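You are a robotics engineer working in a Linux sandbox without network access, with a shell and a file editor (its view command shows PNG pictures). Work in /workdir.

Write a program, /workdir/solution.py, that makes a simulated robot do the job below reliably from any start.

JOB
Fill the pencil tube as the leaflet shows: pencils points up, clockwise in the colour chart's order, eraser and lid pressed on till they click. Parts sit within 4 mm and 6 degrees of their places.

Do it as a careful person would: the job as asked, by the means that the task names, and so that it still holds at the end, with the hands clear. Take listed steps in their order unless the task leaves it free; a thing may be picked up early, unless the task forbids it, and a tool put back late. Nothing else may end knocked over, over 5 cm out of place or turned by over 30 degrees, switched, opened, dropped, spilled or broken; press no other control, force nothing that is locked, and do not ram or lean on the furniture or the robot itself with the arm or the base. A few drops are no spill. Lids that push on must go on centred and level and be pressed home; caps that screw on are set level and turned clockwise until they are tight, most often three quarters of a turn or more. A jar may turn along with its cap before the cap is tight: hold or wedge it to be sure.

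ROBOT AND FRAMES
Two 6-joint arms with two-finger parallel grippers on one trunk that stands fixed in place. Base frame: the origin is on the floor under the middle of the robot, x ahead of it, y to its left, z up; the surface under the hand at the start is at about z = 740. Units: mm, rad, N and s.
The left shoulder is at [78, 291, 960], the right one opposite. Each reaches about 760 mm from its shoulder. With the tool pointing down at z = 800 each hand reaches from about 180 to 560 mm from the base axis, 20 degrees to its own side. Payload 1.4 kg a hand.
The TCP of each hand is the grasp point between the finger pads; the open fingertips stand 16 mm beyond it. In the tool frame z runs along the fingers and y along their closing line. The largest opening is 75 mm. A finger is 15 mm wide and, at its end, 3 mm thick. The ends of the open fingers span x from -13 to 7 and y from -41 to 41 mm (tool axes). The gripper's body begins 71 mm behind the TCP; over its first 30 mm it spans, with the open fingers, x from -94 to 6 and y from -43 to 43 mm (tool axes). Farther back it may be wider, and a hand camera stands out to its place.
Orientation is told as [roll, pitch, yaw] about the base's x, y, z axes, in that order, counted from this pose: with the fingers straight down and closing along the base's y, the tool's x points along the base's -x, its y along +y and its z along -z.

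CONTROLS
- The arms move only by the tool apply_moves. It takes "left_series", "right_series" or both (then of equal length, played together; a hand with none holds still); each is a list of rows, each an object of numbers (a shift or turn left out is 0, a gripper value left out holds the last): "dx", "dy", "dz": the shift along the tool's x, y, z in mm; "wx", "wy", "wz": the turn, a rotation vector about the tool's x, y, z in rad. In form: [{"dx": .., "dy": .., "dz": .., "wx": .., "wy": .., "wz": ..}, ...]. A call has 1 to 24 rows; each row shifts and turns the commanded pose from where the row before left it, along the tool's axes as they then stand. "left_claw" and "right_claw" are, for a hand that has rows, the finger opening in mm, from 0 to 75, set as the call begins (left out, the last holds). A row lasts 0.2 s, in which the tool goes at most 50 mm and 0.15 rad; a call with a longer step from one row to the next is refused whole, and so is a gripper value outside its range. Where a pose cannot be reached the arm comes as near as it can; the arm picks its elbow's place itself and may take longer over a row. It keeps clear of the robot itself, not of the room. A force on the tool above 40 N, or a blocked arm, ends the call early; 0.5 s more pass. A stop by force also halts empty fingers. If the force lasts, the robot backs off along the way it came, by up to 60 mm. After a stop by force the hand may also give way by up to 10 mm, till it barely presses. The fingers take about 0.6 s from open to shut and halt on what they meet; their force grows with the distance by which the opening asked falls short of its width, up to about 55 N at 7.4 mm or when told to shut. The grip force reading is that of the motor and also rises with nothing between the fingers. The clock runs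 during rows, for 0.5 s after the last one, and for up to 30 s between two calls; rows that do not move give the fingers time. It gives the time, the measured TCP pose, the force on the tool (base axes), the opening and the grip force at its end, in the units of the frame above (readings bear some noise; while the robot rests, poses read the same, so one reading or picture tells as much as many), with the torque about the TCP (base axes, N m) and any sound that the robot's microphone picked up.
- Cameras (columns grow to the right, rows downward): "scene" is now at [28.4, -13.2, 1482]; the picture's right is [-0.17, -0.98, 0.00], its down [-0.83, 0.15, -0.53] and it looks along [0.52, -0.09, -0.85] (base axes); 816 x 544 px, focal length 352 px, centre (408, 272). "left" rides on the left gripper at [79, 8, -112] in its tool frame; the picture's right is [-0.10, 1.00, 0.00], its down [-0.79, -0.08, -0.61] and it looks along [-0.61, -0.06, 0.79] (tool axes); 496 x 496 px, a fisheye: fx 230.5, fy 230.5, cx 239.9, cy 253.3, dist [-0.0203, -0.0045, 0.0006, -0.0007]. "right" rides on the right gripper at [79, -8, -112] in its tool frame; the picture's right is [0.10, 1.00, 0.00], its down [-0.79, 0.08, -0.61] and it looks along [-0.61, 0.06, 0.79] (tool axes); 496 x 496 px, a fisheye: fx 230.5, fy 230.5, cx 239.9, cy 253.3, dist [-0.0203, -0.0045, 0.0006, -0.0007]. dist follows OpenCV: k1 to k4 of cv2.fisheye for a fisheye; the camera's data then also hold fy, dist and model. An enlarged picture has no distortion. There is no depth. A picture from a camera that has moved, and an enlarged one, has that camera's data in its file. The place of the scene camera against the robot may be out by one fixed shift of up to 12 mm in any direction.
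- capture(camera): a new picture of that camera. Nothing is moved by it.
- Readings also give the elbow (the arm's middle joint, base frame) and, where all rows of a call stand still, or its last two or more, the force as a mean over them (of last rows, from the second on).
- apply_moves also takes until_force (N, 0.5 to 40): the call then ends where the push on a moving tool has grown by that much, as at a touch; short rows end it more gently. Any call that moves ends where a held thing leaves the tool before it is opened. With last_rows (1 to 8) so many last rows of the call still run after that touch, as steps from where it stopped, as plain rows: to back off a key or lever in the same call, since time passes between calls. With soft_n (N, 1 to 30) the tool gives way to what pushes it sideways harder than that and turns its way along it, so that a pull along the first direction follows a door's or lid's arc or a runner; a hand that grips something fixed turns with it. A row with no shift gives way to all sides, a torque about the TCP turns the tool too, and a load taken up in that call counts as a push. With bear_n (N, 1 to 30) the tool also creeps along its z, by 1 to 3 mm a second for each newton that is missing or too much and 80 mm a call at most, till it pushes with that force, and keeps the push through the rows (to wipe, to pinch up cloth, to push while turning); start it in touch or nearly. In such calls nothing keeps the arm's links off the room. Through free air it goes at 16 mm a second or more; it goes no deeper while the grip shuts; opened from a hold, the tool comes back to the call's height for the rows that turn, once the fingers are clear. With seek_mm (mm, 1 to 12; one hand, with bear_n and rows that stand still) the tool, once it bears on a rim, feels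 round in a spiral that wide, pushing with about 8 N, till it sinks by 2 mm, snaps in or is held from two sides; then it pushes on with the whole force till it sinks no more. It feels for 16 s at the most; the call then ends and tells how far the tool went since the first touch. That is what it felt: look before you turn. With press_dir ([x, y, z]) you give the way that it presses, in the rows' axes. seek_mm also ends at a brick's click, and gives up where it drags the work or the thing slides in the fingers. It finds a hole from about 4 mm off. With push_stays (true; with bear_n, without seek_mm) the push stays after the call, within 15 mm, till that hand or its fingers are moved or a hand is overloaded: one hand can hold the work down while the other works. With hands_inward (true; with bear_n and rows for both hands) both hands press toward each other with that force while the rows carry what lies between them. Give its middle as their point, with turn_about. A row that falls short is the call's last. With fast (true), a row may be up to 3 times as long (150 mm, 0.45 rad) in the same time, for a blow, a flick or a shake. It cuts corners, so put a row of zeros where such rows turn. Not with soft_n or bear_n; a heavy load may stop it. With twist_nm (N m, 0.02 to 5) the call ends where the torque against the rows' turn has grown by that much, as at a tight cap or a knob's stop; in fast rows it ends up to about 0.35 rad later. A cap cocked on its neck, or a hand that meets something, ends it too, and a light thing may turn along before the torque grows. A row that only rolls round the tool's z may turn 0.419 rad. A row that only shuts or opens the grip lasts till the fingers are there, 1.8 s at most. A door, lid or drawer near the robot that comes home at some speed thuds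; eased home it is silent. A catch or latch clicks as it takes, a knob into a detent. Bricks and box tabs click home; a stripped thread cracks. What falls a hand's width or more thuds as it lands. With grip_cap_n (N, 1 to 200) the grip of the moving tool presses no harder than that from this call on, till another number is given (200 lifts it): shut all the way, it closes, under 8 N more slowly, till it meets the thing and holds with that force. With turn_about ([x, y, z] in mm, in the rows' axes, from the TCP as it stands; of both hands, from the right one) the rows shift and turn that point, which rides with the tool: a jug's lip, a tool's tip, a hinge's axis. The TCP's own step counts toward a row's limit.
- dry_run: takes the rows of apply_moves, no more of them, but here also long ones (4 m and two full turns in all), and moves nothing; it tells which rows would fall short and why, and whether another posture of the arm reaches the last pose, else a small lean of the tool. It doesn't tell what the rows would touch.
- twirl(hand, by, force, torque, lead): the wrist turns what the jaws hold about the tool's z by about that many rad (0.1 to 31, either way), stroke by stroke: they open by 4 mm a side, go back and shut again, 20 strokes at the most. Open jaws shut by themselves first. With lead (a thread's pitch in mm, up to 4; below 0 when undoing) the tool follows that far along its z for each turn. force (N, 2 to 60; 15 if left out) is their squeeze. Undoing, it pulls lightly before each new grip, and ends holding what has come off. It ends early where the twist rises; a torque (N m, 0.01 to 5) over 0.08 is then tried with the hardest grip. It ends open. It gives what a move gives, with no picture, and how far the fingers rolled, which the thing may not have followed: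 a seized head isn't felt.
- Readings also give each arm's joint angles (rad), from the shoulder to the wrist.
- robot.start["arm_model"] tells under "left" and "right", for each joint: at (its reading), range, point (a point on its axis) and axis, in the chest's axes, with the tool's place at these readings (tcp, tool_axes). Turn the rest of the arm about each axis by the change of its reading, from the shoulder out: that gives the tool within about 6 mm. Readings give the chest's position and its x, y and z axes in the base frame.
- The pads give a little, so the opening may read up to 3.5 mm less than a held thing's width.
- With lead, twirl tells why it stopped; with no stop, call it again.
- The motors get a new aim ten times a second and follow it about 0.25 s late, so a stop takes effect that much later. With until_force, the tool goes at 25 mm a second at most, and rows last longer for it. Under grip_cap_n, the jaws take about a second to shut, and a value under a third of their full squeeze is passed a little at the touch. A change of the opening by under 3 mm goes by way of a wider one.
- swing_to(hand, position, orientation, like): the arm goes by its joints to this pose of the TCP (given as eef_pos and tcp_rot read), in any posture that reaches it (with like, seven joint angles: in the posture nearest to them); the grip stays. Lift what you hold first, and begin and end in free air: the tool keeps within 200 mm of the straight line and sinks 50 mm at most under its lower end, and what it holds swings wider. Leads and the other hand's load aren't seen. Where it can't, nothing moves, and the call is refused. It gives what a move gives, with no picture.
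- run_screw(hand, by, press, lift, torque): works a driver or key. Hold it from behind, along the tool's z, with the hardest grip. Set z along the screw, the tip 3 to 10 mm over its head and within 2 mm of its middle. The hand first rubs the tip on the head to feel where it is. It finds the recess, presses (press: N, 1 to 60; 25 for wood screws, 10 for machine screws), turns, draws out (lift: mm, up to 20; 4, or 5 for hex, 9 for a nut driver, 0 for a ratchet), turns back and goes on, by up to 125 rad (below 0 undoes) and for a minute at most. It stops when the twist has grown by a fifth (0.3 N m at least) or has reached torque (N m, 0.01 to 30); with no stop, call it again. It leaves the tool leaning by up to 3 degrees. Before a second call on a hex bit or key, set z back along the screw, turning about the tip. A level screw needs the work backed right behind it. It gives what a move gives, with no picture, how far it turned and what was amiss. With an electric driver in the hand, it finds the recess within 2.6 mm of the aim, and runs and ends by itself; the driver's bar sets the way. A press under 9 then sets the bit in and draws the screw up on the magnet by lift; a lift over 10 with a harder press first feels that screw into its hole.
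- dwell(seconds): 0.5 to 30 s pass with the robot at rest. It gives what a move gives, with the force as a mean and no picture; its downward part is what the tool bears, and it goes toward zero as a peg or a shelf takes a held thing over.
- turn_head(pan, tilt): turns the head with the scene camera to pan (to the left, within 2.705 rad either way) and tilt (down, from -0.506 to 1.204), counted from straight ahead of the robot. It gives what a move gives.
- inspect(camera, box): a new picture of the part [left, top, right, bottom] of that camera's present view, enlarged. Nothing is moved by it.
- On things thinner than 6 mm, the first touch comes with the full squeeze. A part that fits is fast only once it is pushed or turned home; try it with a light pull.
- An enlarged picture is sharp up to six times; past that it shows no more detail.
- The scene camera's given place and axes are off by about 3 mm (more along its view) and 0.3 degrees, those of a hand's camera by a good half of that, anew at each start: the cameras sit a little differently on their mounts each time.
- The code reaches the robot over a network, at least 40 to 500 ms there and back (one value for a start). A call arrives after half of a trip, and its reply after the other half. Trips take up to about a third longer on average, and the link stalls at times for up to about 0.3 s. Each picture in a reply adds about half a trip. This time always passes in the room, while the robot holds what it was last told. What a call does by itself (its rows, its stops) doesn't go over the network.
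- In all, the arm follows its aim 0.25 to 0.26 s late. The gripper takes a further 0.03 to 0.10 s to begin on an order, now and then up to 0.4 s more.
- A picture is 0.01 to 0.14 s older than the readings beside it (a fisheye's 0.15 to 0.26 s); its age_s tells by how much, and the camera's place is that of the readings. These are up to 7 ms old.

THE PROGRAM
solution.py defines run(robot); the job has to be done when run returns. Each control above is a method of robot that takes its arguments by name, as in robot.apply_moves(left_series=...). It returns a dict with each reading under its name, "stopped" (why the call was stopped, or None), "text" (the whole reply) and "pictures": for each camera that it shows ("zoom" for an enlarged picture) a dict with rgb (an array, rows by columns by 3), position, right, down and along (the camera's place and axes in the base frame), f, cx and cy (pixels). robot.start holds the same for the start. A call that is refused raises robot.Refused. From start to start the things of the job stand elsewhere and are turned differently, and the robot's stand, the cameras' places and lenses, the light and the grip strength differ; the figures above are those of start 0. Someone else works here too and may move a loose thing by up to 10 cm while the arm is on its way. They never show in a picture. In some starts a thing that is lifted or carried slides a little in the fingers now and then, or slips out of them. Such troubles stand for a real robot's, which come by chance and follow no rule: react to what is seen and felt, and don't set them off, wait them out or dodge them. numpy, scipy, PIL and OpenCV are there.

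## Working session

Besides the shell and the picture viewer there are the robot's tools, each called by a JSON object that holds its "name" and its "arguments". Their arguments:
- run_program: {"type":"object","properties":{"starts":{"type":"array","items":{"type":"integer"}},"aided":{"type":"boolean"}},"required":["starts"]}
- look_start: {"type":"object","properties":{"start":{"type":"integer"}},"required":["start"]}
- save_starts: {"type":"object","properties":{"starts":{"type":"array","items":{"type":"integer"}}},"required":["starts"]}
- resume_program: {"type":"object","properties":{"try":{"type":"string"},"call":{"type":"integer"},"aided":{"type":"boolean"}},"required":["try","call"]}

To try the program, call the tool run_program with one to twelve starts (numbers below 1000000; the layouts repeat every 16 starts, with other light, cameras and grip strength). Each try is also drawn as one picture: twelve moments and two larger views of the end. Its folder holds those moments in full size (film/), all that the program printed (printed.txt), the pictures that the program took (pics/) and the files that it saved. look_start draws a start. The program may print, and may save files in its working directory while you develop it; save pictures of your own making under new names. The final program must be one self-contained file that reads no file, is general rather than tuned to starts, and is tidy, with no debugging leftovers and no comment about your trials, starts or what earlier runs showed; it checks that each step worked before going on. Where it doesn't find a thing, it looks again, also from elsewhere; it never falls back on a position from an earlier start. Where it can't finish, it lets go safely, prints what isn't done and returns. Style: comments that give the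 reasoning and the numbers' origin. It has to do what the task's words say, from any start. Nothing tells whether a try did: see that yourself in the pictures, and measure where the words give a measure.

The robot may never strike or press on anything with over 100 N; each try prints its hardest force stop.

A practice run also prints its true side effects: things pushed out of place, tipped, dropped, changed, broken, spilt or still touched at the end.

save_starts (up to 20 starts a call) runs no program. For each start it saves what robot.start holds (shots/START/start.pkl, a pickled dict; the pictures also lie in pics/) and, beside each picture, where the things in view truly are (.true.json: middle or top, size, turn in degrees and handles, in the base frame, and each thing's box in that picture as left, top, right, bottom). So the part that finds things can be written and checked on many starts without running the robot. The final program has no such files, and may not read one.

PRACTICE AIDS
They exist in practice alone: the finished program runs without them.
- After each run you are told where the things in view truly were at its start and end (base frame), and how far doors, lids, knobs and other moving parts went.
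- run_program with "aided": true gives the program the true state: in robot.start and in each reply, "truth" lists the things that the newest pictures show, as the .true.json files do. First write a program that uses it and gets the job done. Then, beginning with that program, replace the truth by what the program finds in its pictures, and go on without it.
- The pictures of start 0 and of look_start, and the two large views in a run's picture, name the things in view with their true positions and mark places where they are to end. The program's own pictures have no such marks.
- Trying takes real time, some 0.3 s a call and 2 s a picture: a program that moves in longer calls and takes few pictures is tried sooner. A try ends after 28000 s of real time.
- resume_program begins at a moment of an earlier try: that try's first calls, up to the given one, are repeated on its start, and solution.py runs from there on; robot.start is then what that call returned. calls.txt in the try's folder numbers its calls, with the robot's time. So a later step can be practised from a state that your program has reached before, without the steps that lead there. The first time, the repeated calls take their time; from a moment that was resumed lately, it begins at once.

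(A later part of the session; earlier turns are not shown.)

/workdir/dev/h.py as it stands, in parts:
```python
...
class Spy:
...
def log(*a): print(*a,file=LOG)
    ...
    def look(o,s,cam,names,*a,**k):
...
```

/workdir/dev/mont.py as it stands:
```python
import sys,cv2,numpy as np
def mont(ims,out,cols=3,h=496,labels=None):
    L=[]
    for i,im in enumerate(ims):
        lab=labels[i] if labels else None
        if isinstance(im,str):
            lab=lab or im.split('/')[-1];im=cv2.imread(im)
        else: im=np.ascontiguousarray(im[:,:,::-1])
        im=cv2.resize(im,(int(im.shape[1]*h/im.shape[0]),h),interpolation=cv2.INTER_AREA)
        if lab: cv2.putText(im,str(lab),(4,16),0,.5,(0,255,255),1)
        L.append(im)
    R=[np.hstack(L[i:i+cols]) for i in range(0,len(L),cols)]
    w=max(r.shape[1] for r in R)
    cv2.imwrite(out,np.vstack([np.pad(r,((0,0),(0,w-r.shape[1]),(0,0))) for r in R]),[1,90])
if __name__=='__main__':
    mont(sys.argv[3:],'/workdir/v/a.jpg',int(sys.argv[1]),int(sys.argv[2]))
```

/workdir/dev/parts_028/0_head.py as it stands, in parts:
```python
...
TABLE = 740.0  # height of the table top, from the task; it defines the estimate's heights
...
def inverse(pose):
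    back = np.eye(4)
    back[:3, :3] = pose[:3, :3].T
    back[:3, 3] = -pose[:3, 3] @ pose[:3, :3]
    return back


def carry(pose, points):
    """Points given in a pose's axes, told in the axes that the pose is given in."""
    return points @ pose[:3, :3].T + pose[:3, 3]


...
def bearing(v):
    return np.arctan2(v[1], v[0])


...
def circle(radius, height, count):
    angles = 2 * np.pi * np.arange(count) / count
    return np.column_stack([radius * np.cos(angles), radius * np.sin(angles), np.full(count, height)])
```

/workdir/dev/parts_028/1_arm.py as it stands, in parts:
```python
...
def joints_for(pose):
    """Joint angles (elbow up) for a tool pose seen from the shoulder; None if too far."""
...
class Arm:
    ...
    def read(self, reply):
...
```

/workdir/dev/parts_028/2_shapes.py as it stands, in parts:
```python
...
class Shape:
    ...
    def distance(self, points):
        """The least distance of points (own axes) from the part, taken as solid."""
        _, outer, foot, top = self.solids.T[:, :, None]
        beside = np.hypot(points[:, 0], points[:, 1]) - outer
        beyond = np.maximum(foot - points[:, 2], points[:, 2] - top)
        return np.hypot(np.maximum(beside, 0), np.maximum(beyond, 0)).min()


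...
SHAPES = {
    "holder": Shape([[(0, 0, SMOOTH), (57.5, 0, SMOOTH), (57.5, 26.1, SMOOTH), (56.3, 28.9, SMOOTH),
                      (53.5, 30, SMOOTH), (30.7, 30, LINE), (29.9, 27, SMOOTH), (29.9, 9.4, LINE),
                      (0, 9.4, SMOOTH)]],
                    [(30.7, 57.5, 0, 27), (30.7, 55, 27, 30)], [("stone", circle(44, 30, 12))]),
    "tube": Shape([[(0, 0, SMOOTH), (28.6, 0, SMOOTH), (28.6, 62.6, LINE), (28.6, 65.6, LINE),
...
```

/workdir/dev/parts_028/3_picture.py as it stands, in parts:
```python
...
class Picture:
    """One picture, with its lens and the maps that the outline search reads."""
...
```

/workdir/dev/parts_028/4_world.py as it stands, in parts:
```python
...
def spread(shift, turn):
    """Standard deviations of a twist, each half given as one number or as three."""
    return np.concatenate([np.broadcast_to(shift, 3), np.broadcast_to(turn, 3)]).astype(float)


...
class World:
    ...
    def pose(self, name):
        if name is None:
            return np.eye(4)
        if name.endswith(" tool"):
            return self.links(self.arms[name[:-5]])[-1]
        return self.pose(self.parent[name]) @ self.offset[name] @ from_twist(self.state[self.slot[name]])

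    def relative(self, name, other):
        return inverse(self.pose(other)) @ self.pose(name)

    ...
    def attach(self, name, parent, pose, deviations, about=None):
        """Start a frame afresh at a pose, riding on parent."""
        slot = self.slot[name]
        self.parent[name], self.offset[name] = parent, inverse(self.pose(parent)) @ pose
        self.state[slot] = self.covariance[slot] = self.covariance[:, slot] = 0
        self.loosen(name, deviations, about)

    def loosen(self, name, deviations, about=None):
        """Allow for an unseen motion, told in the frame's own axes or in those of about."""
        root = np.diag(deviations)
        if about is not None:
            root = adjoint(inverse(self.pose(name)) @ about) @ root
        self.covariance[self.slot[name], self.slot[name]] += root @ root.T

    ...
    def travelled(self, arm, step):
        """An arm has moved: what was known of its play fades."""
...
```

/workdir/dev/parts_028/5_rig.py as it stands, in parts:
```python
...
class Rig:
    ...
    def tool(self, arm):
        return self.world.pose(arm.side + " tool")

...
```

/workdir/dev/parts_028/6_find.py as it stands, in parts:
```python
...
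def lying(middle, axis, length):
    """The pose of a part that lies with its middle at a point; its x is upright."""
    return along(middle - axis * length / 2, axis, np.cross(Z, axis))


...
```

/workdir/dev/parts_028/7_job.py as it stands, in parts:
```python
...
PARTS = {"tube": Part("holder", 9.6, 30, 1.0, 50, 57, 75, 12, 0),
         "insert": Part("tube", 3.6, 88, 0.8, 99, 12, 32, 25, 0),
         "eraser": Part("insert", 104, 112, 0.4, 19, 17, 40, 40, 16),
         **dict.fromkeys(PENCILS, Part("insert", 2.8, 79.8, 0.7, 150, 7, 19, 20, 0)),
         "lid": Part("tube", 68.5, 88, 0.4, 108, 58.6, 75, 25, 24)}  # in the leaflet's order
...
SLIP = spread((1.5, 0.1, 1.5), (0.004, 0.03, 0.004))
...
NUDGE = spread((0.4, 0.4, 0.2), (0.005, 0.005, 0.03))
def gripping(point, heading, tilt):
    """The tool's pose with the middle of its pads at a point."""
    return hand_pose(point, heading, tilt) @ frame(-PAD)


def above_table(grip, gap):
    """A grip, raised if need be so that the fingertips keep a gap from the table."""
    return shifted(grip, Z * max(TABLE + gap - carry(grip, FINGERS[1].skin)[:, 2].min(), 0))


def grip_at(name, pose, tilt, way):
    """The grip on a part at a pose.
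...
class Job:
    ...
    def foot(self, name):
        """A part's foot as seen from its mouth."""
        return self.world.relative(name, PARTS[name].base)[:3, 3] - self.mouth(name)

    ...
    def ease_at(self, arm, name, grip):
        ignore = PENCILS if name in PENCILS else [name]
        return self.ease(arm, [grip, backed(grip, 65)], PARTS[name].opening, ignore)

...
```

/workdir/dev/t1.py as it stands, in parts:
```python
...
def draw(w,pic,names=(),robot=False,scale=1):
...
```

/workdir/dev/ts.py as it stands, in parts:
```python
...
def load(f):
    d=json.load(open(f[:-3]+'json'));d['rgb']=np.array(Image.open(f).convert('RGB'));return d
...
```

View /workdir/v/a.jpg

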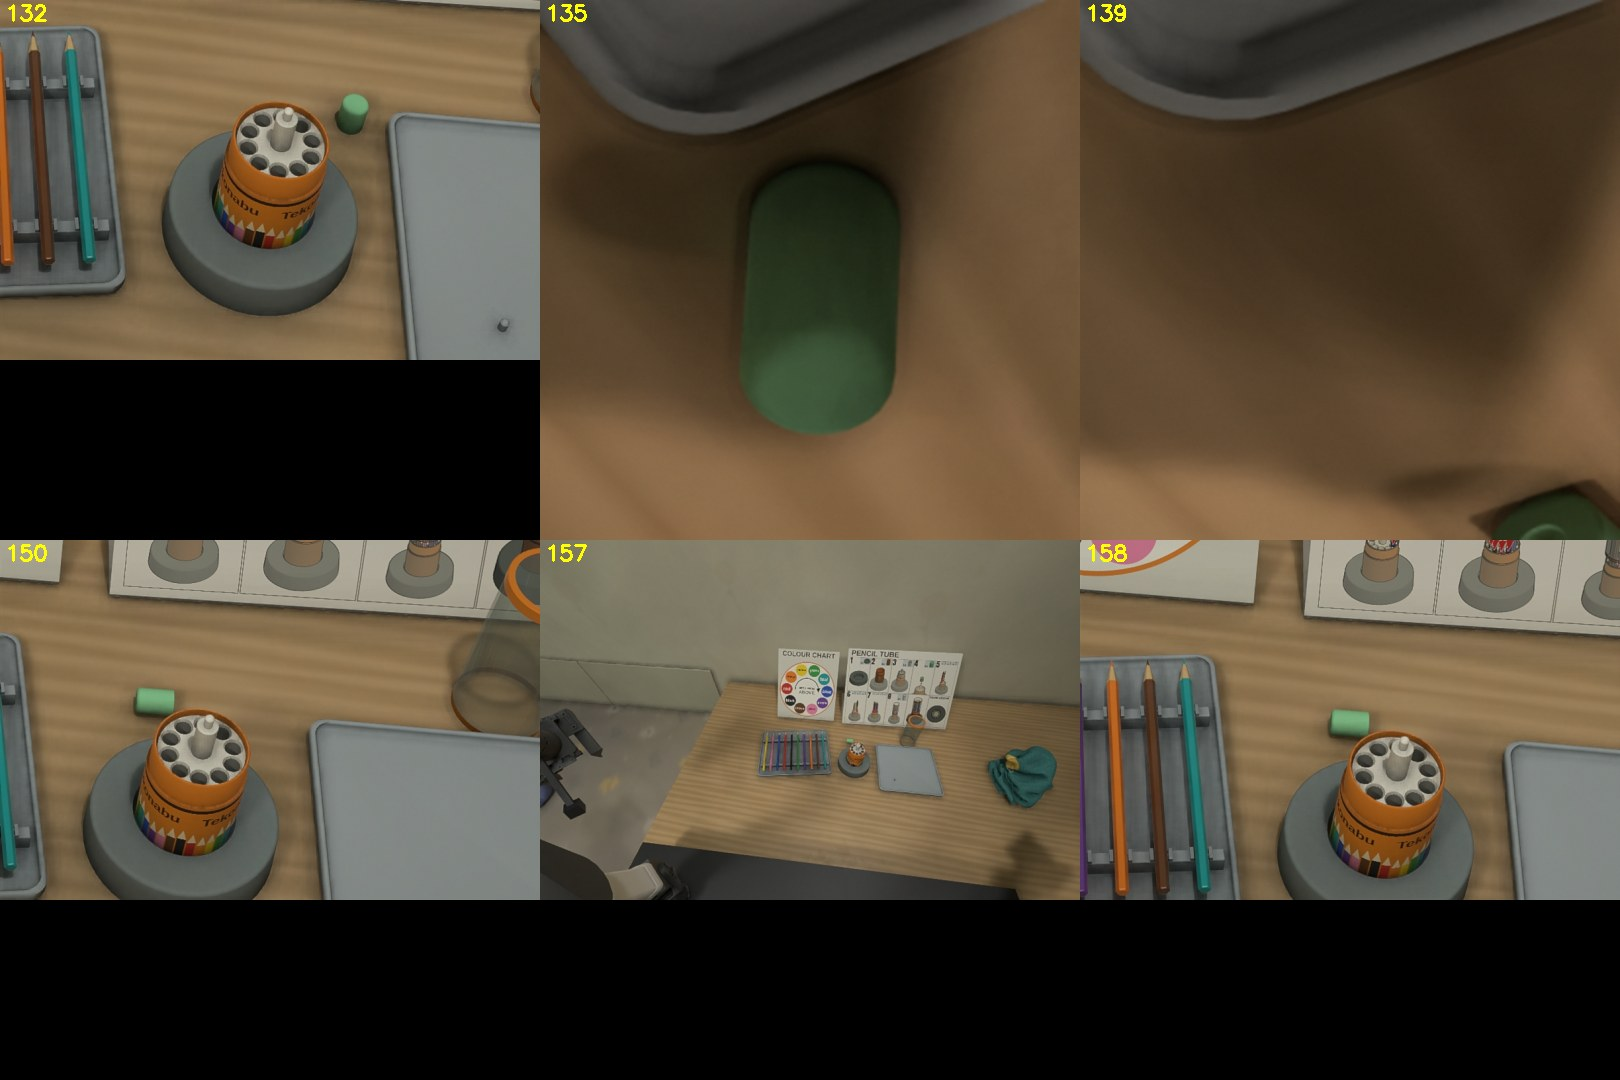

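```bash
cd /workdir/runs; for d in 026_start* 029_start*; do echo -n "$d: "; awk '/== fit /{n=$4} /HEARD/{h=1; next} h==1&&/push/{for(i=1;i<=NF;i++) if($i=="push") printf "%s push %s z %s | ", n,$(i+1),$(i+3); h=2} h==2&&/LOOK (right|left)/{s=$0; sub(/.*\| /,"",s); sub(/lean.*/,"",s); printf "after %s;  ", s; h=0}' $d/log.txt; echo; done | cut -c1-200; cd /workdir/dev; cat mock.py | head -80
```

```text
026_start105: eraser push 5 z 102.6 | after [ -0.   0. 104.] ;  lid push 12 z 63.2 | after [-0.2  0.1 67.5] ;  
026_start65: eraser push 2 z 104.2 | after [ -0.1  -0.1 104. ] ;  lid push 12 z 66.0 | after [-0.3  0.1 67.9] ;  
026_start66: eraser push 2 z 103.3 | after [ -0.1   0.  103.9] ;  lid push 12 z 66.0 | after [-0.3 -0.  68. ] ;  
026_start67: eraser push 5 z 103.7 | after [ -0.1  -0.1 103.9] ;  lid push 15 z 62.7 | after [-0.2  0.1 67.7] ;  
026_start68: eraser push 2 z 103.2 | after [ -0.1   0.  103.8] ;  lid push 12 z 66.0 | after [-0.4 -0.1 68.3] ;  
026_start69: eraser push 0 z 104.6 | after [ -0.    0.1 103.9] ;  lid push 12 z 66.0 | after [-0.3 -0.1 67.8] ;  
026_start70: eraser push 5 z 103.6 | after [ -0.1  -0.1 104. ] ;  lid push 8 z 68.2 | after [-0.4  0.  68.3] ;  
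026_start71: eraser push 2 z 104.4 | after [ -0.1  -0.  104.1] ;  lid push 15 z 65.9 | after [-0.3  0.1 67.9] ;  
026_start72: eraser push 2 z 103.1 | after [ -0.   0. 104.] ;  lid push 15 z 66.9 | after [-0.3  0.1 67.9] ;  
026_start74: eraser push 5 z 104.2 | after [ -0.1  -0.  103.9] ;  lid push 12 z 65.7 | after [-0.2 -0.  67.5] ;  
026_start75: eraser push 5 z 103.8 | after [ -0.1   0.  103.8] ;  lid push 12 z 67.0 | after [-0.3 -0.  67.9] ;  
026_start89: eraser push 2 z 102.7 | after [ -0.    0.1 104.1] ;  lid push 12 z 65.7 | after [-0.2  0.2 67.6] ;  
029_start86: eraser push 2 z 104.8 | after [ -0.1  -0.  104.1] ;  lid push 12 z 67.8 | after [-0.3  0.1 68. ] ;  
029_start91: eraser push 5 z 103.5 | after [ -0.   -0.  103.8] ;  lid push 12 z 66.7 | after [-0.2 -0.  67.8] ;  
"""offline stand-in: ideal kinematics + friction, fits from the truth. usage: mock.py starts.. [-e event]"""
import sys,os,glob,json,pickle,time,traceback
sys.path.insert(0,'/workdir/dev')
import h,sol
from h import *
rng=np.random.default_rng(1)
def truths(s):
    T={}
    for k in range(s%16,48,16):
        for f in glob.glob(f'/workdir/shots/{k}/pics/*true.json'):
            for t in json.load(open(f))['things']: T.setdefault(NAMES.get(t['name'],t['name']),t)
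    T.update({k:v for k,v in json.load(open('/workdir/dev/extra.json')).get(str(s%16),{}).items() if k not in T})
    P={}
    for n,t in T.items():
        if n in PENCILS:
            a=np.radians(t['yaw']+90);ax=np.array([np.cos(a),np.sin(a),0]);P[n]=along(np.array(t['centre'])+Z*.4-87.5*ax,ax,np.cross(Z,ax))
        elif n in SHAPES: P[n]=frame([*t['centre'][:2],t['foot_top_z'][0]],Z*np.radians(t['yaw']))
    return P
class Mock:
    class Refused(Exception): pass
    def __init__(s,n,events=()):
        s.start=pickle.load(open(f'/workdir/shots/{n}/start.pkl','rb'));s.arms={k:Arm(k,s.start) for k in('left','right')}
        s.views={k:Picture(k,v) for k,v in s.start['pictures'].items()};s.w=World(s.arms,s.views);s.t=0;s.events=list(events);s.gap={};s.n=0
        P=truths(n);s.missing=[k for k in SHAPES if k not in P]
        for k,p in P.items(): s.w.attach(k,None,p,np.zeros(6))
        s.snapped=set();s.grip={k:None for k in s.arms}
    def put(s,n,parent,pose): s.w.attach(n,parent,pose,np.zeros(6))
    def apply_moves(s,**k):
        r={'stopped':None,'text':''};w=s.w;s.n+=1
        for side,arm in s.arms.items():
            rows=k.get(side+'_series')
            if not rows: continue
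            assert 1<=len(rows)<=24
            c=k.get(side+'_claw');other=s.arms['left' if side=='right' else 'right']
            if c is not None:
                assert 0<=c<=75
                if c>0:
                    arm.width=c;n=s.grip[side];s.grip[side]=arm.holds=None
                    if n and s.grip[other.side]!=n:
                        b=PARTS[n].base;T=w.relative(n,b);m=min(HOLES,key=lambda x:np.hypot(*(x-T[:3,3])[:2])) if n in PENCILS else Z*PARTS[n].mouth
                        if np.hypot(*(T[:3,3]-m)[:2])<3 and T[2,3]<m[2]: s.put(n,b,w.pose(b)@frame([*m[:2],PARTS[n].seat],Z*bearing(T[:,0])))
                        else: p=w.pose(n);p=shifted(p,Z*(TABLE-carry(p,SHAPES[n].skin)[:,2].min()));s.put(n,None,p);log('MOCK set down',n,p[:3,3],p[:3,2])
                elif not s.grip[side]:
                    arm.width=0.;pad=carry(w.pose(side+' tool'),PAD)
                    for n in PARTS:
                        p=carry(inverse(w.pose(n)),pad) if w.knows(n) else [99]*3
                        if np.hypot(*p[:2])<11 and 0<p[2]<SHAPES[n].height and not(n=='tube' and p[2]>80):
                            arm.width=PARTS[n].width-.5;s.grip[side]=arm.holds=n;other.holds=None if other.holds==n else other.holds;s.put(n,side+' tool',w.pose(n))
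            cmd=chain(arm.aim)[-1]
            for row in rows:
                tw=np.array([row.get(x,0) for x in('dx','dy','dz','wx','wy','wz')]);assert np.linalg.norm(tw[:3])<=50 and np.linalg.norm(tw[3:])<=.15,tw
                cmd=cmd@from_twist(tw);a=joints_for(cmd);s.t+=.2
                if a is None or room_left(a)<0 or arm.trunk_gap(a)<0: r['row out of reach']=1;log('MOCK unreachable',a,None if a is None else (room_left(a),arm.trunk_gap(a)),arm.aim);arm.aim=arm.q.copy();break
                arm.aim=a;F=FRICTION+.0007*rng.standard_normal(6);arm.q=np.where(abs(a-arm.q)>FRICTION+1e-4,a-np.sign(a-arm.q)*F,arm.q)
                if len(rows)>6:
                    pad=carry(w.pose(side+' tool'),PAD)
                    g=w.clearance(arm,arm.q,w.obstacles(arm,[other.holds]))
                    if g<8: s.gap[s.n]=min(s.gap.get(s.n,99),round(float(g)))
            n=arm.holds
            if n and PARTS[n].press and n not in s.snapped and w.knows(PARTS[n].base):
                T=w.relative(n,PARTS[n].base)
                if np.hypot(*T[:2,3])<3 and T[2,3]<PARTS[n].seat+.8: r['heard']='snap';s.snapped.add(n)
            for e in list(s.events):
                if e(s,arm,r): s.events.remove(e)
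        for side,arm in s.arms.items():
            T=w.pose(side+' tool')@frame(turn=-Y*np.pi)
            r.update({side+'_eef_pos':T[:3,3].tolist(),side+'_tcp_rot':[np.arctan2(T[2,1],T[2,2]),-np.arcsin(T[2,0]),np.arctan2(T[1,0],T[0,0])],side+'_width':arm.width,side+'_joint angles':[0]*7,side+'_force':[0,0,0],side+'_gripper_force':0})
        r['time']=round(s.t,1);return r
    def swing_to(s,hand,position,orientation,like):
        arm=s.arms[hand];T=np.eye(4);T[:3,:3]=Rotation.from_euler('xyz',orientation).as_matrix();T[:3,3]=position
        a=joints_for(inverse(arm.shoulder)@T@frame(turn=Y*np.pi));assert abs(a-arm.aim).max()<.05,(a,arm.aim);arm.aim=a;return s.apply_moves()
    def data(s,camera,T,**k):
        d=dict(s.start['pictures'][camera]);d.update(position=T[:3,3],right=T[:3,0],down=T[:3,1],along=T[:3,2],**k);return d
    def capture(s,camera): return {'pictures':{camera:s.data(camera,s.w.pose(camera))}}
    def inspect(s,camera,box):
        v=s.views[camera];l,t,r,b=box;assert r>l and b>t and l>=0 and t>=0 and r<=v.size[0] and b<=v.size[1],box
        if v.fisheye is not None: raise_=max(np.hypot(x-v.centre[0],y-v.centre[1]) for x in(l,r) for y in(t,b))>250;assert not raise_,box
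        k=min(v.size[0]/(r-l),v.size[1]/(b-t));c=np.array([l+r,t+b])/2
        if v.fisheye is None: return {'pictures':{'zoom':s.data(camera,s.w.pose(camera),f=v.focal*k,cx=(v.centre[0]-c[0])*k+v.size[0]/2,cy=(v.centre[1]-c[1])*k+v.size[1]/2)}}
        u=(np.array([[x,y] for x in(l,r) for y in(t,b)])-v.centre)/v.focal;a=np.linalg.norm(u,axis=1,keepdims=True)+1e-9;u=u*np.tan(a*(1+.022*a*a))/a
```

```bash
cd /workdir/dev; export OMP_NUM_THREADS=1; ls ../runs/029_start86/L | grep ck | head -30 | tr '\n' ' '; grep -n "== fit eraser" -A52 ../runs/029_start86/log.txt | cut -c1-175 | tail -36
```

```text
ck0026.pkl ck0027.pkl ck0041.pkl ck0047.pkl ck0055.pkl ck0061.pkl ck0070.pkl ck0071.pkl ck0084.pkl ck0090.pkl ck0094.pkl ck0114.pkl ck0123.pkl ck0124.pkl ck0133.pkl ck0138.pkl ck0142.pkl ck0146.pkl ck0155.pkl ck0156.pkl ck0168.pkl ck0171.pkl ck0188.pkl ck0201.pkl ck0207.pkl ck0218.pkl ck0228.pkl ck0229.pkl ck0242.pkl ck0245.pkl 140-138  sr 1.5 -1.1 1.1 -2.1 > -0.5 -0.3 0.4 r -4 -4 -56 
141-138 == insert 0.7670582381646588
142-139 LOOK right f765 eraser:q1.00/20 d0.1 insert:q0.74/99 d0.2 tube:q0.72/101 d0.2 | [  0.4   0.1 118.6] lean [ 1 -5] sd [0.8 0.3 0.4] T[ 0  7 -2]
143-140 LOOK scene f1834 eraser:hid insert:q0.82/84 d0.1 tube:q0.80/125 d0.1 | [  0.5   0.1 118.5] lean [ 1 -5] sd [0.8 0.4 0.4] T[ 0  7 -2]
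144-141  sr 0.6 -0.2 -0.5 -4.0 > -0.5 0.5 0.1 r 7 -5 -73 
145-142  sr 0.6 -0.5 0.5 0.1 > -0.4 0.3 0.0 r 7 -5 -75 
146-142 == sink 0.7670582381646588
147-143  sr 0.6 -0.4 0.3 -4.0 > -0.7 0.1 -1.2 r 3 1 -71 F 6 1 1 push 0 z 111.6 
148-144  sr 0.6 -0.7 0.2 -3.8 > -3.3 -1.1 -3.8 r -5 14 -67 F 6 1 3 push 0 z 111.6 
149-145  sr 0.6 -3.4 -1.1 -2.0 > -1.1 -0.9 -1.0 r -1 4 -69 F 3 1 2 push 2 z 110.6 
150-146 HEARD snap apply_moves
151-146  sr 0.6 -1.1 -0.9 -2.0 > 1.4 -0.3 3.8 r 4 -12 -71 F 1 0 1 push 2 z 104.8 
152-146 == release
153-148 CLAW right (40,) w39.9 grip 0.1 F[0.9 0.4 0.5] 
154-149  sr 8.0 -5.5 -6.6 23.2 > 1.9 -0.9 1.1 r 20 9 11 
155-150  sr 8.0 -1.8 -3.7 12.1 > 1.7 -0.4 4.3 r 4 -7 5 
156-151  sr 8.0 -0.1 -4.1 16.4 > -0.3 -0.9 1.1 r -5 -3 -2 
157-152 LOOK right f560 eraser:q0.98/34 d0.6 insert:q0.78/81 d1.4 | [ -0.1  -0.  104.1] lean [0 0] sd [0.4 0.3 0.5] T[-1  8 -1]
158-153 TRAVEL right t=248.3 to [ 243.8 -550.1 1061.6] room 0.74 w39.9 
159-155 LOOK scene f1840 eraser:q0.90/34 d0.5 insert:q0.88/78 d0.6 | [  0.    0.  103.7] lean [0 0] sd [0.3 0.3 0.4] T[-1  7 -1]
160-155 == fit red
161-156 LOOK scene f1834 red:q0.87/80 d0.0  T[1 5 0]
162-156 == take red 19
163-157 TRAVEL left t=256.1 to [433.5  94.5 871.5] room 1.16 w18.7 
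164-158 LOOK left f453 red:q0.96/80 d7.4  T[0 5 0]
165-159  sl 6.0 13.3 3.5 -23.1 > 1.3 0.4 0.7 r -1 -6 2 
166-160  sl 6.0 14.6 3.9 -22.4 > -2.3 0.4 -3.2 r 6 17 -2 
167-161 LOOK left f686 red:q0.89/80 d1.2  T[0 5 0]
168-162  sl 2.5 10.0 -0.9 -38.3 > 5.2 -1.9 1.9 r -3 -14 -3 
169-163  sl 2.5 5.2 -1.9 1.9 > -0.6 0.6 -0.8 r 3 10 5 
170-164 LOOK left f777 red:q0.93/80 d2.7  T[0 5 0]
171-165  sl 1.8 7.2 0.6 -21.7 > 1.3 0.0 0.4 r -2 -2 2 
172-166 LOOK left f931 red:q0.62/78 d1.0  T[0 5 0]
173-167 CLAW left (0, 20) w6.7 grip 22.7 F[-5.3  2.   2.2] 
174-168  sl 8.0 0.0 0.0 35.0 > -1.5 0.7 -1.7 r 2 2 1 
175-168 == hand_over
```

```bash
cd /workdir/dev; export OMP_NUM_THREADS=1; cat > rp.py <<'E'
import sys,glob,json,zlib,pickle
from h import *
import t1
job=pickle.loads(zlib.decompress(open('/workdir/runs/029_start86/L/ck0138.pkl','rb').read()))
rig,w=job.rig,job.world;arm=rig.arms['right']
class R:
    def inspect(s,camera,box):
        f=glob.glob(f'/workdir/runs/028_start86/pics/{s.n:03d}_*.json')[0];d=json.load(open(f));d['rgb']=cv2.imread(f[:-4]+'png')[:,:,::-1];s.d=d
        return {'pictures':{'zoom':d}}
rig.robot=r=R()
def cam(n):
    d=json.load(open(glob.glob(f'/workdir/runs/028_start86/pics/{n:03d}_*.json')[0]));return 'scene' if d['position'][2]>1300 else 'right',d
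w.loosen('insert',spread(1,(0.01,0.01,0.3)));w.loosen('tube',NUDGE*2);w.loosen('eraser',2*SLIP,rig.tool(arm))
ims=[]
for n in [157,160,161,170,171,176,177,187,191,193,195,197,199,200,202,203,217,219,221,224,226,228,229,232]:
    r.n=n;c,d=cam(n)
    if c=='right':
        p=Picture(c,{**d,'rgb':np.zeros((4,4,3))},np.ones(3));q0=arm.q;arm.q=joints_for(inverse(arm.shoulder)@p.pose@inverse(w.offset[c]));w.travelled(arm,arm.q-q0)
        if n>=187: w.loosen('insert',NUDGE)
        w.loosen('eraser',0.5*SLIP,rig.tool(arm))
    pre=job.foot('eraser')
    rig.mounts['right']=[]
    s=rig.look(c,['eraser','insert','tube'])
    print(n,c,pre,'->',job.foot('eraser'),'insert in tube',w.relative('insert','tube')[:3,3],'in tool',w.relative('eraser','right tool')[:3,3],s)
    if n in(176,187,199,202): ims.append(t1.draw(w,Picture(c,r.d,rig.views[c].wood),['eraser','insert','tube'],scale=2))
t1.mont(ims,'/workdir/v/a.jpg',2,700,['176','187','199','202'])
E
python3 rp.py
```

```text
157 right [-2.4 -0.5 23.2] -> [-1.2 -0.7 23.1] insert in tube [ 0.4 -0.4  3.6] in tool [ 8.1 -0.1 21.4] {'tube': True, 'insert': True, 'eraser': True}
160 right [-0.9 -0.8  6. ] -> [-1.8  0.1  5.4] insert in tube [ 0.6 -0.4  3.4] in tool [ 8.  -0.1 21.5] {'tube': True, 'insert': True, 'eraser': True}
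161 scene [-1.8  0.1  5.4] -> [-1.4  0.2  5.2] insert in tube [ 0.3 -0.3  3.7] in tool [ 8.  -0.1 21.5] {'tube': True, 'insert': True, 'eraser': None}
170 right [ 1.3 -1.  -0.1] -> [ 3.2 -0.3  0.4] insert in tube [ 0.3 -0.2  3.7] in tool [ 7.9 -0.1 21.6] {'tube': True, 'insert': True, 'eraser': True}
171 scene [ 3.2 -0.3  0.4] -> [ 3.3 -0.3  0.3] insert in tube [ 0.3 -0.2  3.7] in tool [ 7.9 -0.1 21.6] {'tube': True, 'insert': True, 'eraser': None}
176 right [-0.9  0.7  3.7] -> [-1.6  0.6  2.9] insert in tube [ 0.3 -0.2  3.7] in tool [ 7.9 -0.1 21.7] {'tube': True, 'insert': True, 'eraser': True}
177 scene [-1.6  0.6  2.9] -> [-1.5  0.7  2.8] insert in tube [ 0.3 -0.2  3.8] in tool [ 7.9 -0.1 21.7] {'tube': True, 'insert': True, 'eraser': None}
187 right [ 0.  -0.5 -8.3] -> [ 0.2 -0.2 -6.9] insert in tube [ 0.3 -0.2  3.7] in tool [ 7.9 -0.1 21.6] {'tube': True, 'insert': True, 'eraser': True}
191 right [-0.5  0.1 -8.1] -> [-0.4 -0.1 -7.9] insert in tube [ 0.3 -0.1  3.7] in tool [ 8.  -0.1 21.6] {'tube': True, 'insert': True, 'eraser': True}
193 right [-0.3  0.4 -8.6] -> [-0.1 -0.1 -8.1] insert in tube [ 0.1 -0.   3.5] in tool [ 8.  -0.1 21.5] {'tube': True, 'insert': True, 'eraser': True}
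195 right [ 0.  -0.1 -8.9] -> [ 0.3 -0.1 -8.3] insert in tube [-0.1 -0.2  3.3] in tool [ 8.  -0.1 21.5] {'tube': True, 'insert': True, 'eraser': True}
197 right [-0.4  0.  -8.7] -> [-0.1 -0.1 -8.1] insert in tube [-0.2 -0.1  3. ] in tool [ 8.  -0.1 21.4] {'tube': True, 'insert': True, 'eraser': True}
199 right [ 1.9 -0.1 -5.4] -> [ 0.1 -0.1 -5.8] insert in tube [ 0.5 -0.2  3.2] in tool [ 8.1 -0.1 21.3] {'tube': False, 'insert': True, 'eraser': True}
200 scene [ 0.1 -0.1 -5.8] -> [ 0.2  0.1 -5.9] insert in tube [ 0.1 -0.4  3.4] in tool [ 8.1 -0.1 21.3] {'tube': True, 'insert': True, 'eraser': None}
202 right [-0.4  0.6  3.2] -> [-1.9  0.3  1.7] insert in tube [ 0.1 -0.4  3.2] in tool [ 8.1 -0.1 21.4] {'tube': True, 'insert': False, 'eraser': True}
203 scene [-1.9  0.3  1.7] -> [-1.9  0.3  1.7] insert in tube [ 0.2 -0.5  3.2] in tool [ 8.1 -0.1 21.4] {'tube': True, 'insert': False, 'eraser': None}
217 right [-0.3  0.  -7.4] -> [-0.9  0.1 -7.5] insert in tube [ 0.4 -0.1  3.3] in tool [ 8.1 -0.1 21.4] {'tube': True, 'insert': True, 'eraser': True}
219 right [-1.   0.3 -8. ] -> [-0.7  0.  -7.7] insert in tube [0.4 0.1 3.2] in tool [ 8.1 -0.1 21.4] {'tube': True, 'insert': True, 'eraser': True}
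221 right [-1.2  0.1 -9. ] -> [-0.4 -0.1 -7.9] insert in tube [0.3 0.2 3.1] in tool [ 8.1 -0.1 21.4] {'tube': True, 'insert': True, 'eraser': True}
224 right [-0.5  0.2 -8.4] -> [-0.7 -0.1 -7.7] insert in tube [0.4 0.2 3.1] in tool [ 8.1 -0.1 21.3] {'tube': True, 'insert': True, 'eraser': True}
226 right [-0.4 -0.3 -8.7] -> [-0.3 -0.1 -7.9] insert in tube [0.3 0.1 2.9] in tool [ 8.1 -0.1 21.4] {'tube': True, 'insert': True, 'eraser': True}
228 right [ 1.1 -0.8 -4.5] -> [-0.8 -0.  -5.1] insert in tube [ 0.7 -0.   3. ] in tool [ 8.2 -0.1 21.3] {'tube': True, 'insert': True, 'eraser': True}
229 scene [-0.8 -0.  -5.1] -> [-0.4  0.2 -5.4] insert in tube [ 0.3 -0.2  3.4] in tool [ 8.2 -0.1 21.3] {'tube': True, 'insert': True, 'eraser': None}
232 right [-0.7  0.2  4.4] -> [-1.6  0.3  2.5] insert in tube [ 0.3 -0.2  3.4] in tool [ 8.2 -0.1 21.5] {'tube': True, 'insert': False, 'eraser': True}
```

```bash
cd /workdir/dev; export OMP_NUM_THREADS=1; nproc; sed -n '/def search(self, name)/,$p' parts/6_find.py; cat droptest.py; cat > cov.py <<'E'
import sys,glob,zlib,pickle,re
from h import *
from multiprocessing import Pool
def job_at(run,name):
    n=[int(l.split()[0]) for l in open(run+'/log.txt') if f'== fit {name}' in l][0]
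    return pickle.loads(zlib.decompress(open(f'{run}/L/ck{n:04d}.pkl','rb').read()))
def study(a):
    run,name=a;job=job_at(run,name);w=job.world;rng=np.random.default_rng(0);sh=SHAPES[name];home=w.pose(name)[:3,3];out=[]
    hold=w.pose('holder')[:3,3]
    while len(out)<24:
        c=(home if len(out)%2 else hold)+circle(rng.uniform(20,120),0,360)[rng.integers(360)];c[2]=TABLE+sh.radius
        pose=lying(c,circle(1,0,360)[rng.integers(360)],sh.height);w.attach(name,None,pose,spread(1,.01))
        sk=carry(pose,sh.skin)
        if min(SHAPES[o].distance(carry(inverse(w.pose(o)),sk)) for o in w.parts if o!=name)<5 or c[0]>700: continue
        r={}
        def best(gs): return max(job.ease_at(arm,name,g) for arm in job.arms for g in gs)
        r['now']=best([grip_at(name,pose,t,y) for t,y in((-0.5,1),(-0.35,1),(0,1),(0.2,1),(0.8,-1),(0.95,-1))])
        alls=[grip_at(name,pose,t,y) for t in(-.5,-.25,0,.25,.5,.75,1) for y in(1,-1)]
        r['tilts']=best(alls)
        pt=carry(pose,Z*(sh.height/2 if name=='eraser' else PARTS[name].grip));b=bearing(pose[:3,2])
        r['ends']=best([above_table(gripping(pt,b+s*np.pi/2,t),-2) for s in(1,-1) for t in(0,.25,.5,.75,1)]) if name=='eraser' else -1
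        r['skew']=best([above_table(gripping(pt,b+y+s,t),-2) for y in(0,np.pi) for s in(.45,-.45) for t in(0,.25,.5,.75,1)])
        out.append([r[k] for k in('now','tilts','ends','skew')])
    return out
if __name__=='__main__':
    runs=sorted(glob.glob('/workdir/runs/026_start*')+glob.glob('/workdir/runs/029_start*'))
    for name in('eraser','tube','insert','lid'):
        R=np.vstack(Pool(4).map(study,[(r,name) for r in runs]))
        for thr in(-.5,0):
            ok=R>thr;print(name,thr,'now %.2f'%ok[:,0].mean(),'+tilts %.2f'%ok[:,:2].any(1).mean(),'+ends %.2f'%ok[:,:3].any(1).mean(),'tilts+skew %.2f'%ok[:,[0,1,3]].any(1).mean(),'all %.2f'%ok.any(1).mean())
E
time python3 cov.py
```

```text
1
    def search(self, name):
        """Find a part: from the head, and then with each free hand's camera from three places."""
        rig, tiles = self.rig, list(self.survey())
        if self.find([name], tiles, self.changes()) or self.find([name], tiles):
            return
        for arm in rig.arms.values():
            if arm.holds:
                continue
            for swing in (0.35, -0.15, -0.65):
                # The hand is then 300 mm over the table, and its camera looks ahead and down.
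                rig.travel(arm, np.array([swing * arm.outward, 0.25, 1.45, 1.44, 0, 0]))
                if self.find([name], [rig.enlarged(arm.side, None)], lambda points: points[..., 2] > 0):
                    return rig.park(arm)
            rig.park(arm)
        raise Setback(f"the {name} is nowhere to be seen")

    def lose(self, name):
        """Give up a part's pose, keeping only the place around which to search."""
        self.last_places[name] = carry(self.world.pose(name), Z * SHAPES[name].height / 2)
        self.world.forget(name)

    def locate(self, name):
        """Measure a loose part where it was, or else search for it. True if it has moved."""
        world = self.world
        if world.knows(name):
            for _ in range(2):  # a tray creeps by a millimetre with every part that is gripped in it
                world.loosen(name, spread((2, 2, 0), (0, 0, 0.01)), frame(world.pose(name)[:3, 3]))
                if self.rig.look("scene", [name])[name] is not False:
                    return False
            self.lose(name)
        self.search(name)
        return True
import sys
sys.path.insert(0,'/workdir/dev')
import h
from h import *
def run(robot,which=('tube','insert','eraser','lid'),pencils=()):
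    t0=time.time();todo=set(which);spy=install(robot);rng=np.random.default_rng(int(robot.start['left_eef_pos'][0]*10))
    o=Job.persist;Job.persist=lambda s,k:o(s,k) if k in pencils or k not in PENCILS else True
    play=Rig.play
    def p(s,arm,aims,*a,**k):
        if arm.holds in todo and len(aims)>5:
            todo.discard(arm.holds);n=int(rng.integers(1,max(2,len(aims)*.5)));log('DROP',arm.holds,n,len(aims))
            play(s,arm,aims[:n],0);play(s,arm,aims[n:n+3],2,**{arm.side+'_claw':75});log('dropped at',s.tool(arm)[:3,3]);play(s,arm,aims[n+3:n+6],2)
            return 'test drop'
        return play(s,arm,aims,*a,**k)
    Rig.play=p
    try: sol.run(spy)
    except Exception: log(traceback.format_exc(limit=-3));print('CRASH')
    log('wall',time.time()-t0,h.SPY.wall,'cpu',time.process_time())
eraser -0.5 now 0.62 +tilts 0.85 +ends 0.93 tilts+skew 0.92 all 0.95
eraser 0 now 0.45 +tilts 0.62 +ends 0.79 tilts+skew 0.80 all 0.85
tube -0.5 now 0.63 +tilts 0.85 +ends 0.85 tilts+skew 0.96 all 0.96
tube 0 now 0.56 +tilts 0.74 +ends 0.74 tilts+skew 0.92 all 0.92
insert -0.5 now 0.53 +tilts 0.76 +ends 0.76 tilts+skew 0.90 all 0.90
insert 0 now 0.49 +tilts 0.66 +ends 0.66 tilts+skew 0.78 all 0.78
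lid -0.5 now 0.54 +tilts 0.90 +ends 0.90 tilts+skew 0.96 all 0.96
lid 0 now 0.48 +tilts 0.77 +ends 0.77 tilts+skew 0.89 all 0.89
real	3m10.402s
user	5m50.034s
sys	0m1.428s
```

```bash
cd /workdir/runs; for r in $(ls -d 0*_start* | cut -c1-3 | sort -u | tail -16); do n=$(ls -d ${r}_start* | wc -l); echo "$r: $n starts; $(cat ${r}_start*/printed.txt | grep -E 'left the tool|not seen in the hand|slid in' | sed -E 's/^[0-9]+ //; s/:.*left the tool.*/:left/; s/:.*not seen.*/:unseen/; s/:.*slid.*/:slid/' | sort | uniq -c | tr -s ' ' | tr '\n' ' ') | $(cat ${r}_start*/printed.txt | grep -cE 'Not fitted') not fitted"; done; cd ../dev; export OMP_NUM_THREADS=1; cat > /tmp/c.py <<'E'
from cov import *
job=job_at('/workdir/runs/029_start91','eraser');w=job.world
for ax in (Y,-Y):
    pose=lying(np.array([611,-85,748.5]),ax,24);w.attach('eraser',None,pose,spread(1,.01))
    for arm in job.arms:
        for y in(1,-1): print(ax,arm.side,y,np.round([job.ease_at(arm,'eraser',grip_at('eraser',pose,t,y)) for t in(-.5,-.25,0,.25,.4,.5,.6,.75,.9,1)],2).tolist())
pt=carry(pose,12*Z)
for arm in job.arms:
    for hd in np.arange(-1.5,1.6,.25): print(arm.side,hd,np.round([job.ease_at(arm,'eraser',above_table(gripping(pt,hd,t),-2)) for t in(0,.25,.4,.5,.6,.75,.9,1)],2).tolist())
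E
PYTHONPATH=. python3 /tmp/c.py
```

```text
014: 5 starts;  | 0 not fitted
015: 1 starts;  | 0 not fitted
016: 1 starts;  | 0 not fitted
017: 5 starts;  | 0 not fitted
018: 6 starts;  | 0 not fitted
019: 5 starts;  1 insert:unseen  3 red:unseen  1 yellow:unseen  | 4 not fitted
020: 6 starts;  | 3 not fitted
021: 1 starts;  | 0 not fitted
022: 4 starts;  4 insert:unseen  | 4 not fitted
023: 12 starts;  3 lid:unseen  1 pink:left  1 tube:slid  | 4 not fitted
024: 12 starts;  | 1 not fitted
025: 12 starts;  1 purple:left  | 2 not fitted
026: 12 starts;  | 0 not fitted
027: 4 starts;  1 insert:left  | 2 not fitted
028: 12 starts;  1 insert:left  | 2 not fitted
029: 2 starts;  | 0 not fittedTraceback (most recent call last):
  File "/tmp/c.py", line 1, in <module>
    from cov import *
  File "/workdir/dev/cov.py", line 2, in <module>
    from h import *
  File "/workdir/dev/h.py", line 4, in <module>
    import sol
  File "/workdir/dev/sol.py", line 19, in <module>
    import cv2
ModuleNotFoundError: No module named 'cv2'
```

```bash
cd /workdir/dev; export OMP_NUM_THREADS=1; cp /tmp/c.py c91.py; python3 c91.py
```

```text
[0. 1. 0.] left 1 [-1, -1, -1, -1, -1, -1, -1, -1, -1, -1]
[0. 1. 0.] left -1 [-1, -1, -1, -1, -1, -1, -1, -1, -1, -1]
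[0. 1. 0.] right 1 [-1, -1, -1, -1, -1, -1, -1, -1, -1, -1]
[0. 1. 0.] right -1 [-1, -1, -1, -1, -1, -1, -1, -1, -1, -1]
[-0. -1. -0.] left 1 [-1, -1, -1, -1, -1, -1, -1, -1, -1, -1]
[-0. -1. -0.] left -1 [-1, -1, -1, -1, -1, -1, -1, -1, -1, -1]
[-0. -1. -0.] right 1 [-1, -1, -1, -1, -1, -1, -1, -1, -1, -1]
[-0. -1. -0.] right -1 [-1, -1, -1, -1, -1, -1, -1, -1, -1, -1]
left -1.5 [-1, -1, -1, -1, -1, -1, -1, -1]
left -1.25 [-1.0, -1.0, -1.0, -1.0, -1.0, -1.0, -1.0, -1.32]
left -1.0 [-1.0, -1.0, -1.0, -1.0, -1.0, -1.0, -0.62, -1.32]
left -0.75 [-1.0, -1.0, -1.0, -1.0, -1.0, -1.0, -0.55, -1.32]
left -0.5 [-1.0, -1.0, -1.0, -1.0, -1.0, -1.0, -0.55, -1.32]
left -0.25 [-1.0, -1.0, -1.0, -1.0, -1.0, -1.0, -0.69, -1.32]
left 0.0 [-1.0, -1.0, -1.0, -1.0, -1.0, -1.0, -1.0, -1.32]
left 0.25 [-1, -1, -1, -1, -1, -1, -1, -1]
left 0.5 [-1, -1, -1, -1, -1, -1, -1, -1]
left 0.75 [-1, -1, -1, -1, -1, -1, -1, -1]
left 1.0 [-1, -1, -1, -1, -1, -1, -1, -1]
left 1.25 [-1, -1, -1, -1, -1, -1, -1, -1]
left 1.5 [-1, -1, -1, -1, -1, -1, -1, -1]
right -1.5 [-1, -1, -1, -1, -1, -1, -1, -1]
right -1.25 [-1, -1, -1, -1, -1, -1, -1, -1]
right -1.0 [-1, -1, -1, -1, -1, -1, -1, -1]
right -0.75 [-1, -1, -1, -1, -1, -1, -1, -1]
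right -0.5 [-1.0, -1.0, -1.0, -1.0, -1.0, -0.38, -0.55, -1.32]
right -0.25 [-1.0, -1.0, -1.0, -1.0, -0.06, -0.43, -0.69, -1.32]
right 0.0 [-1.0, -1.0, -1.0, -0.32, -0.34, -0.32, -0.86, -1.32]
right 0.25 [-1.0, -1.0, -1.0, -0.33, -0.35, -0.34, -0.96, -1.32]
right 0.5 [-1.0, -1.0, -1.0, -0.07, -0.07, -0.37, -0.7, -1.32]
right 0.75 [-1.0, -1.0, -1.0, -0.04, -0.13, -0.49, -0.55, -1.32]
right 1.0 [-1.0, -1.0, -1.0, -1.0, 0.03, -0.06, -0.55, -1.32]
right 1.25 [-1.0, -1.0, -1.0, -1.0, -1.0, -0.05, -0.55, -1.32]
right 1.5 [-1, -1, -1, -1, -1, -1, -1, -1]
```

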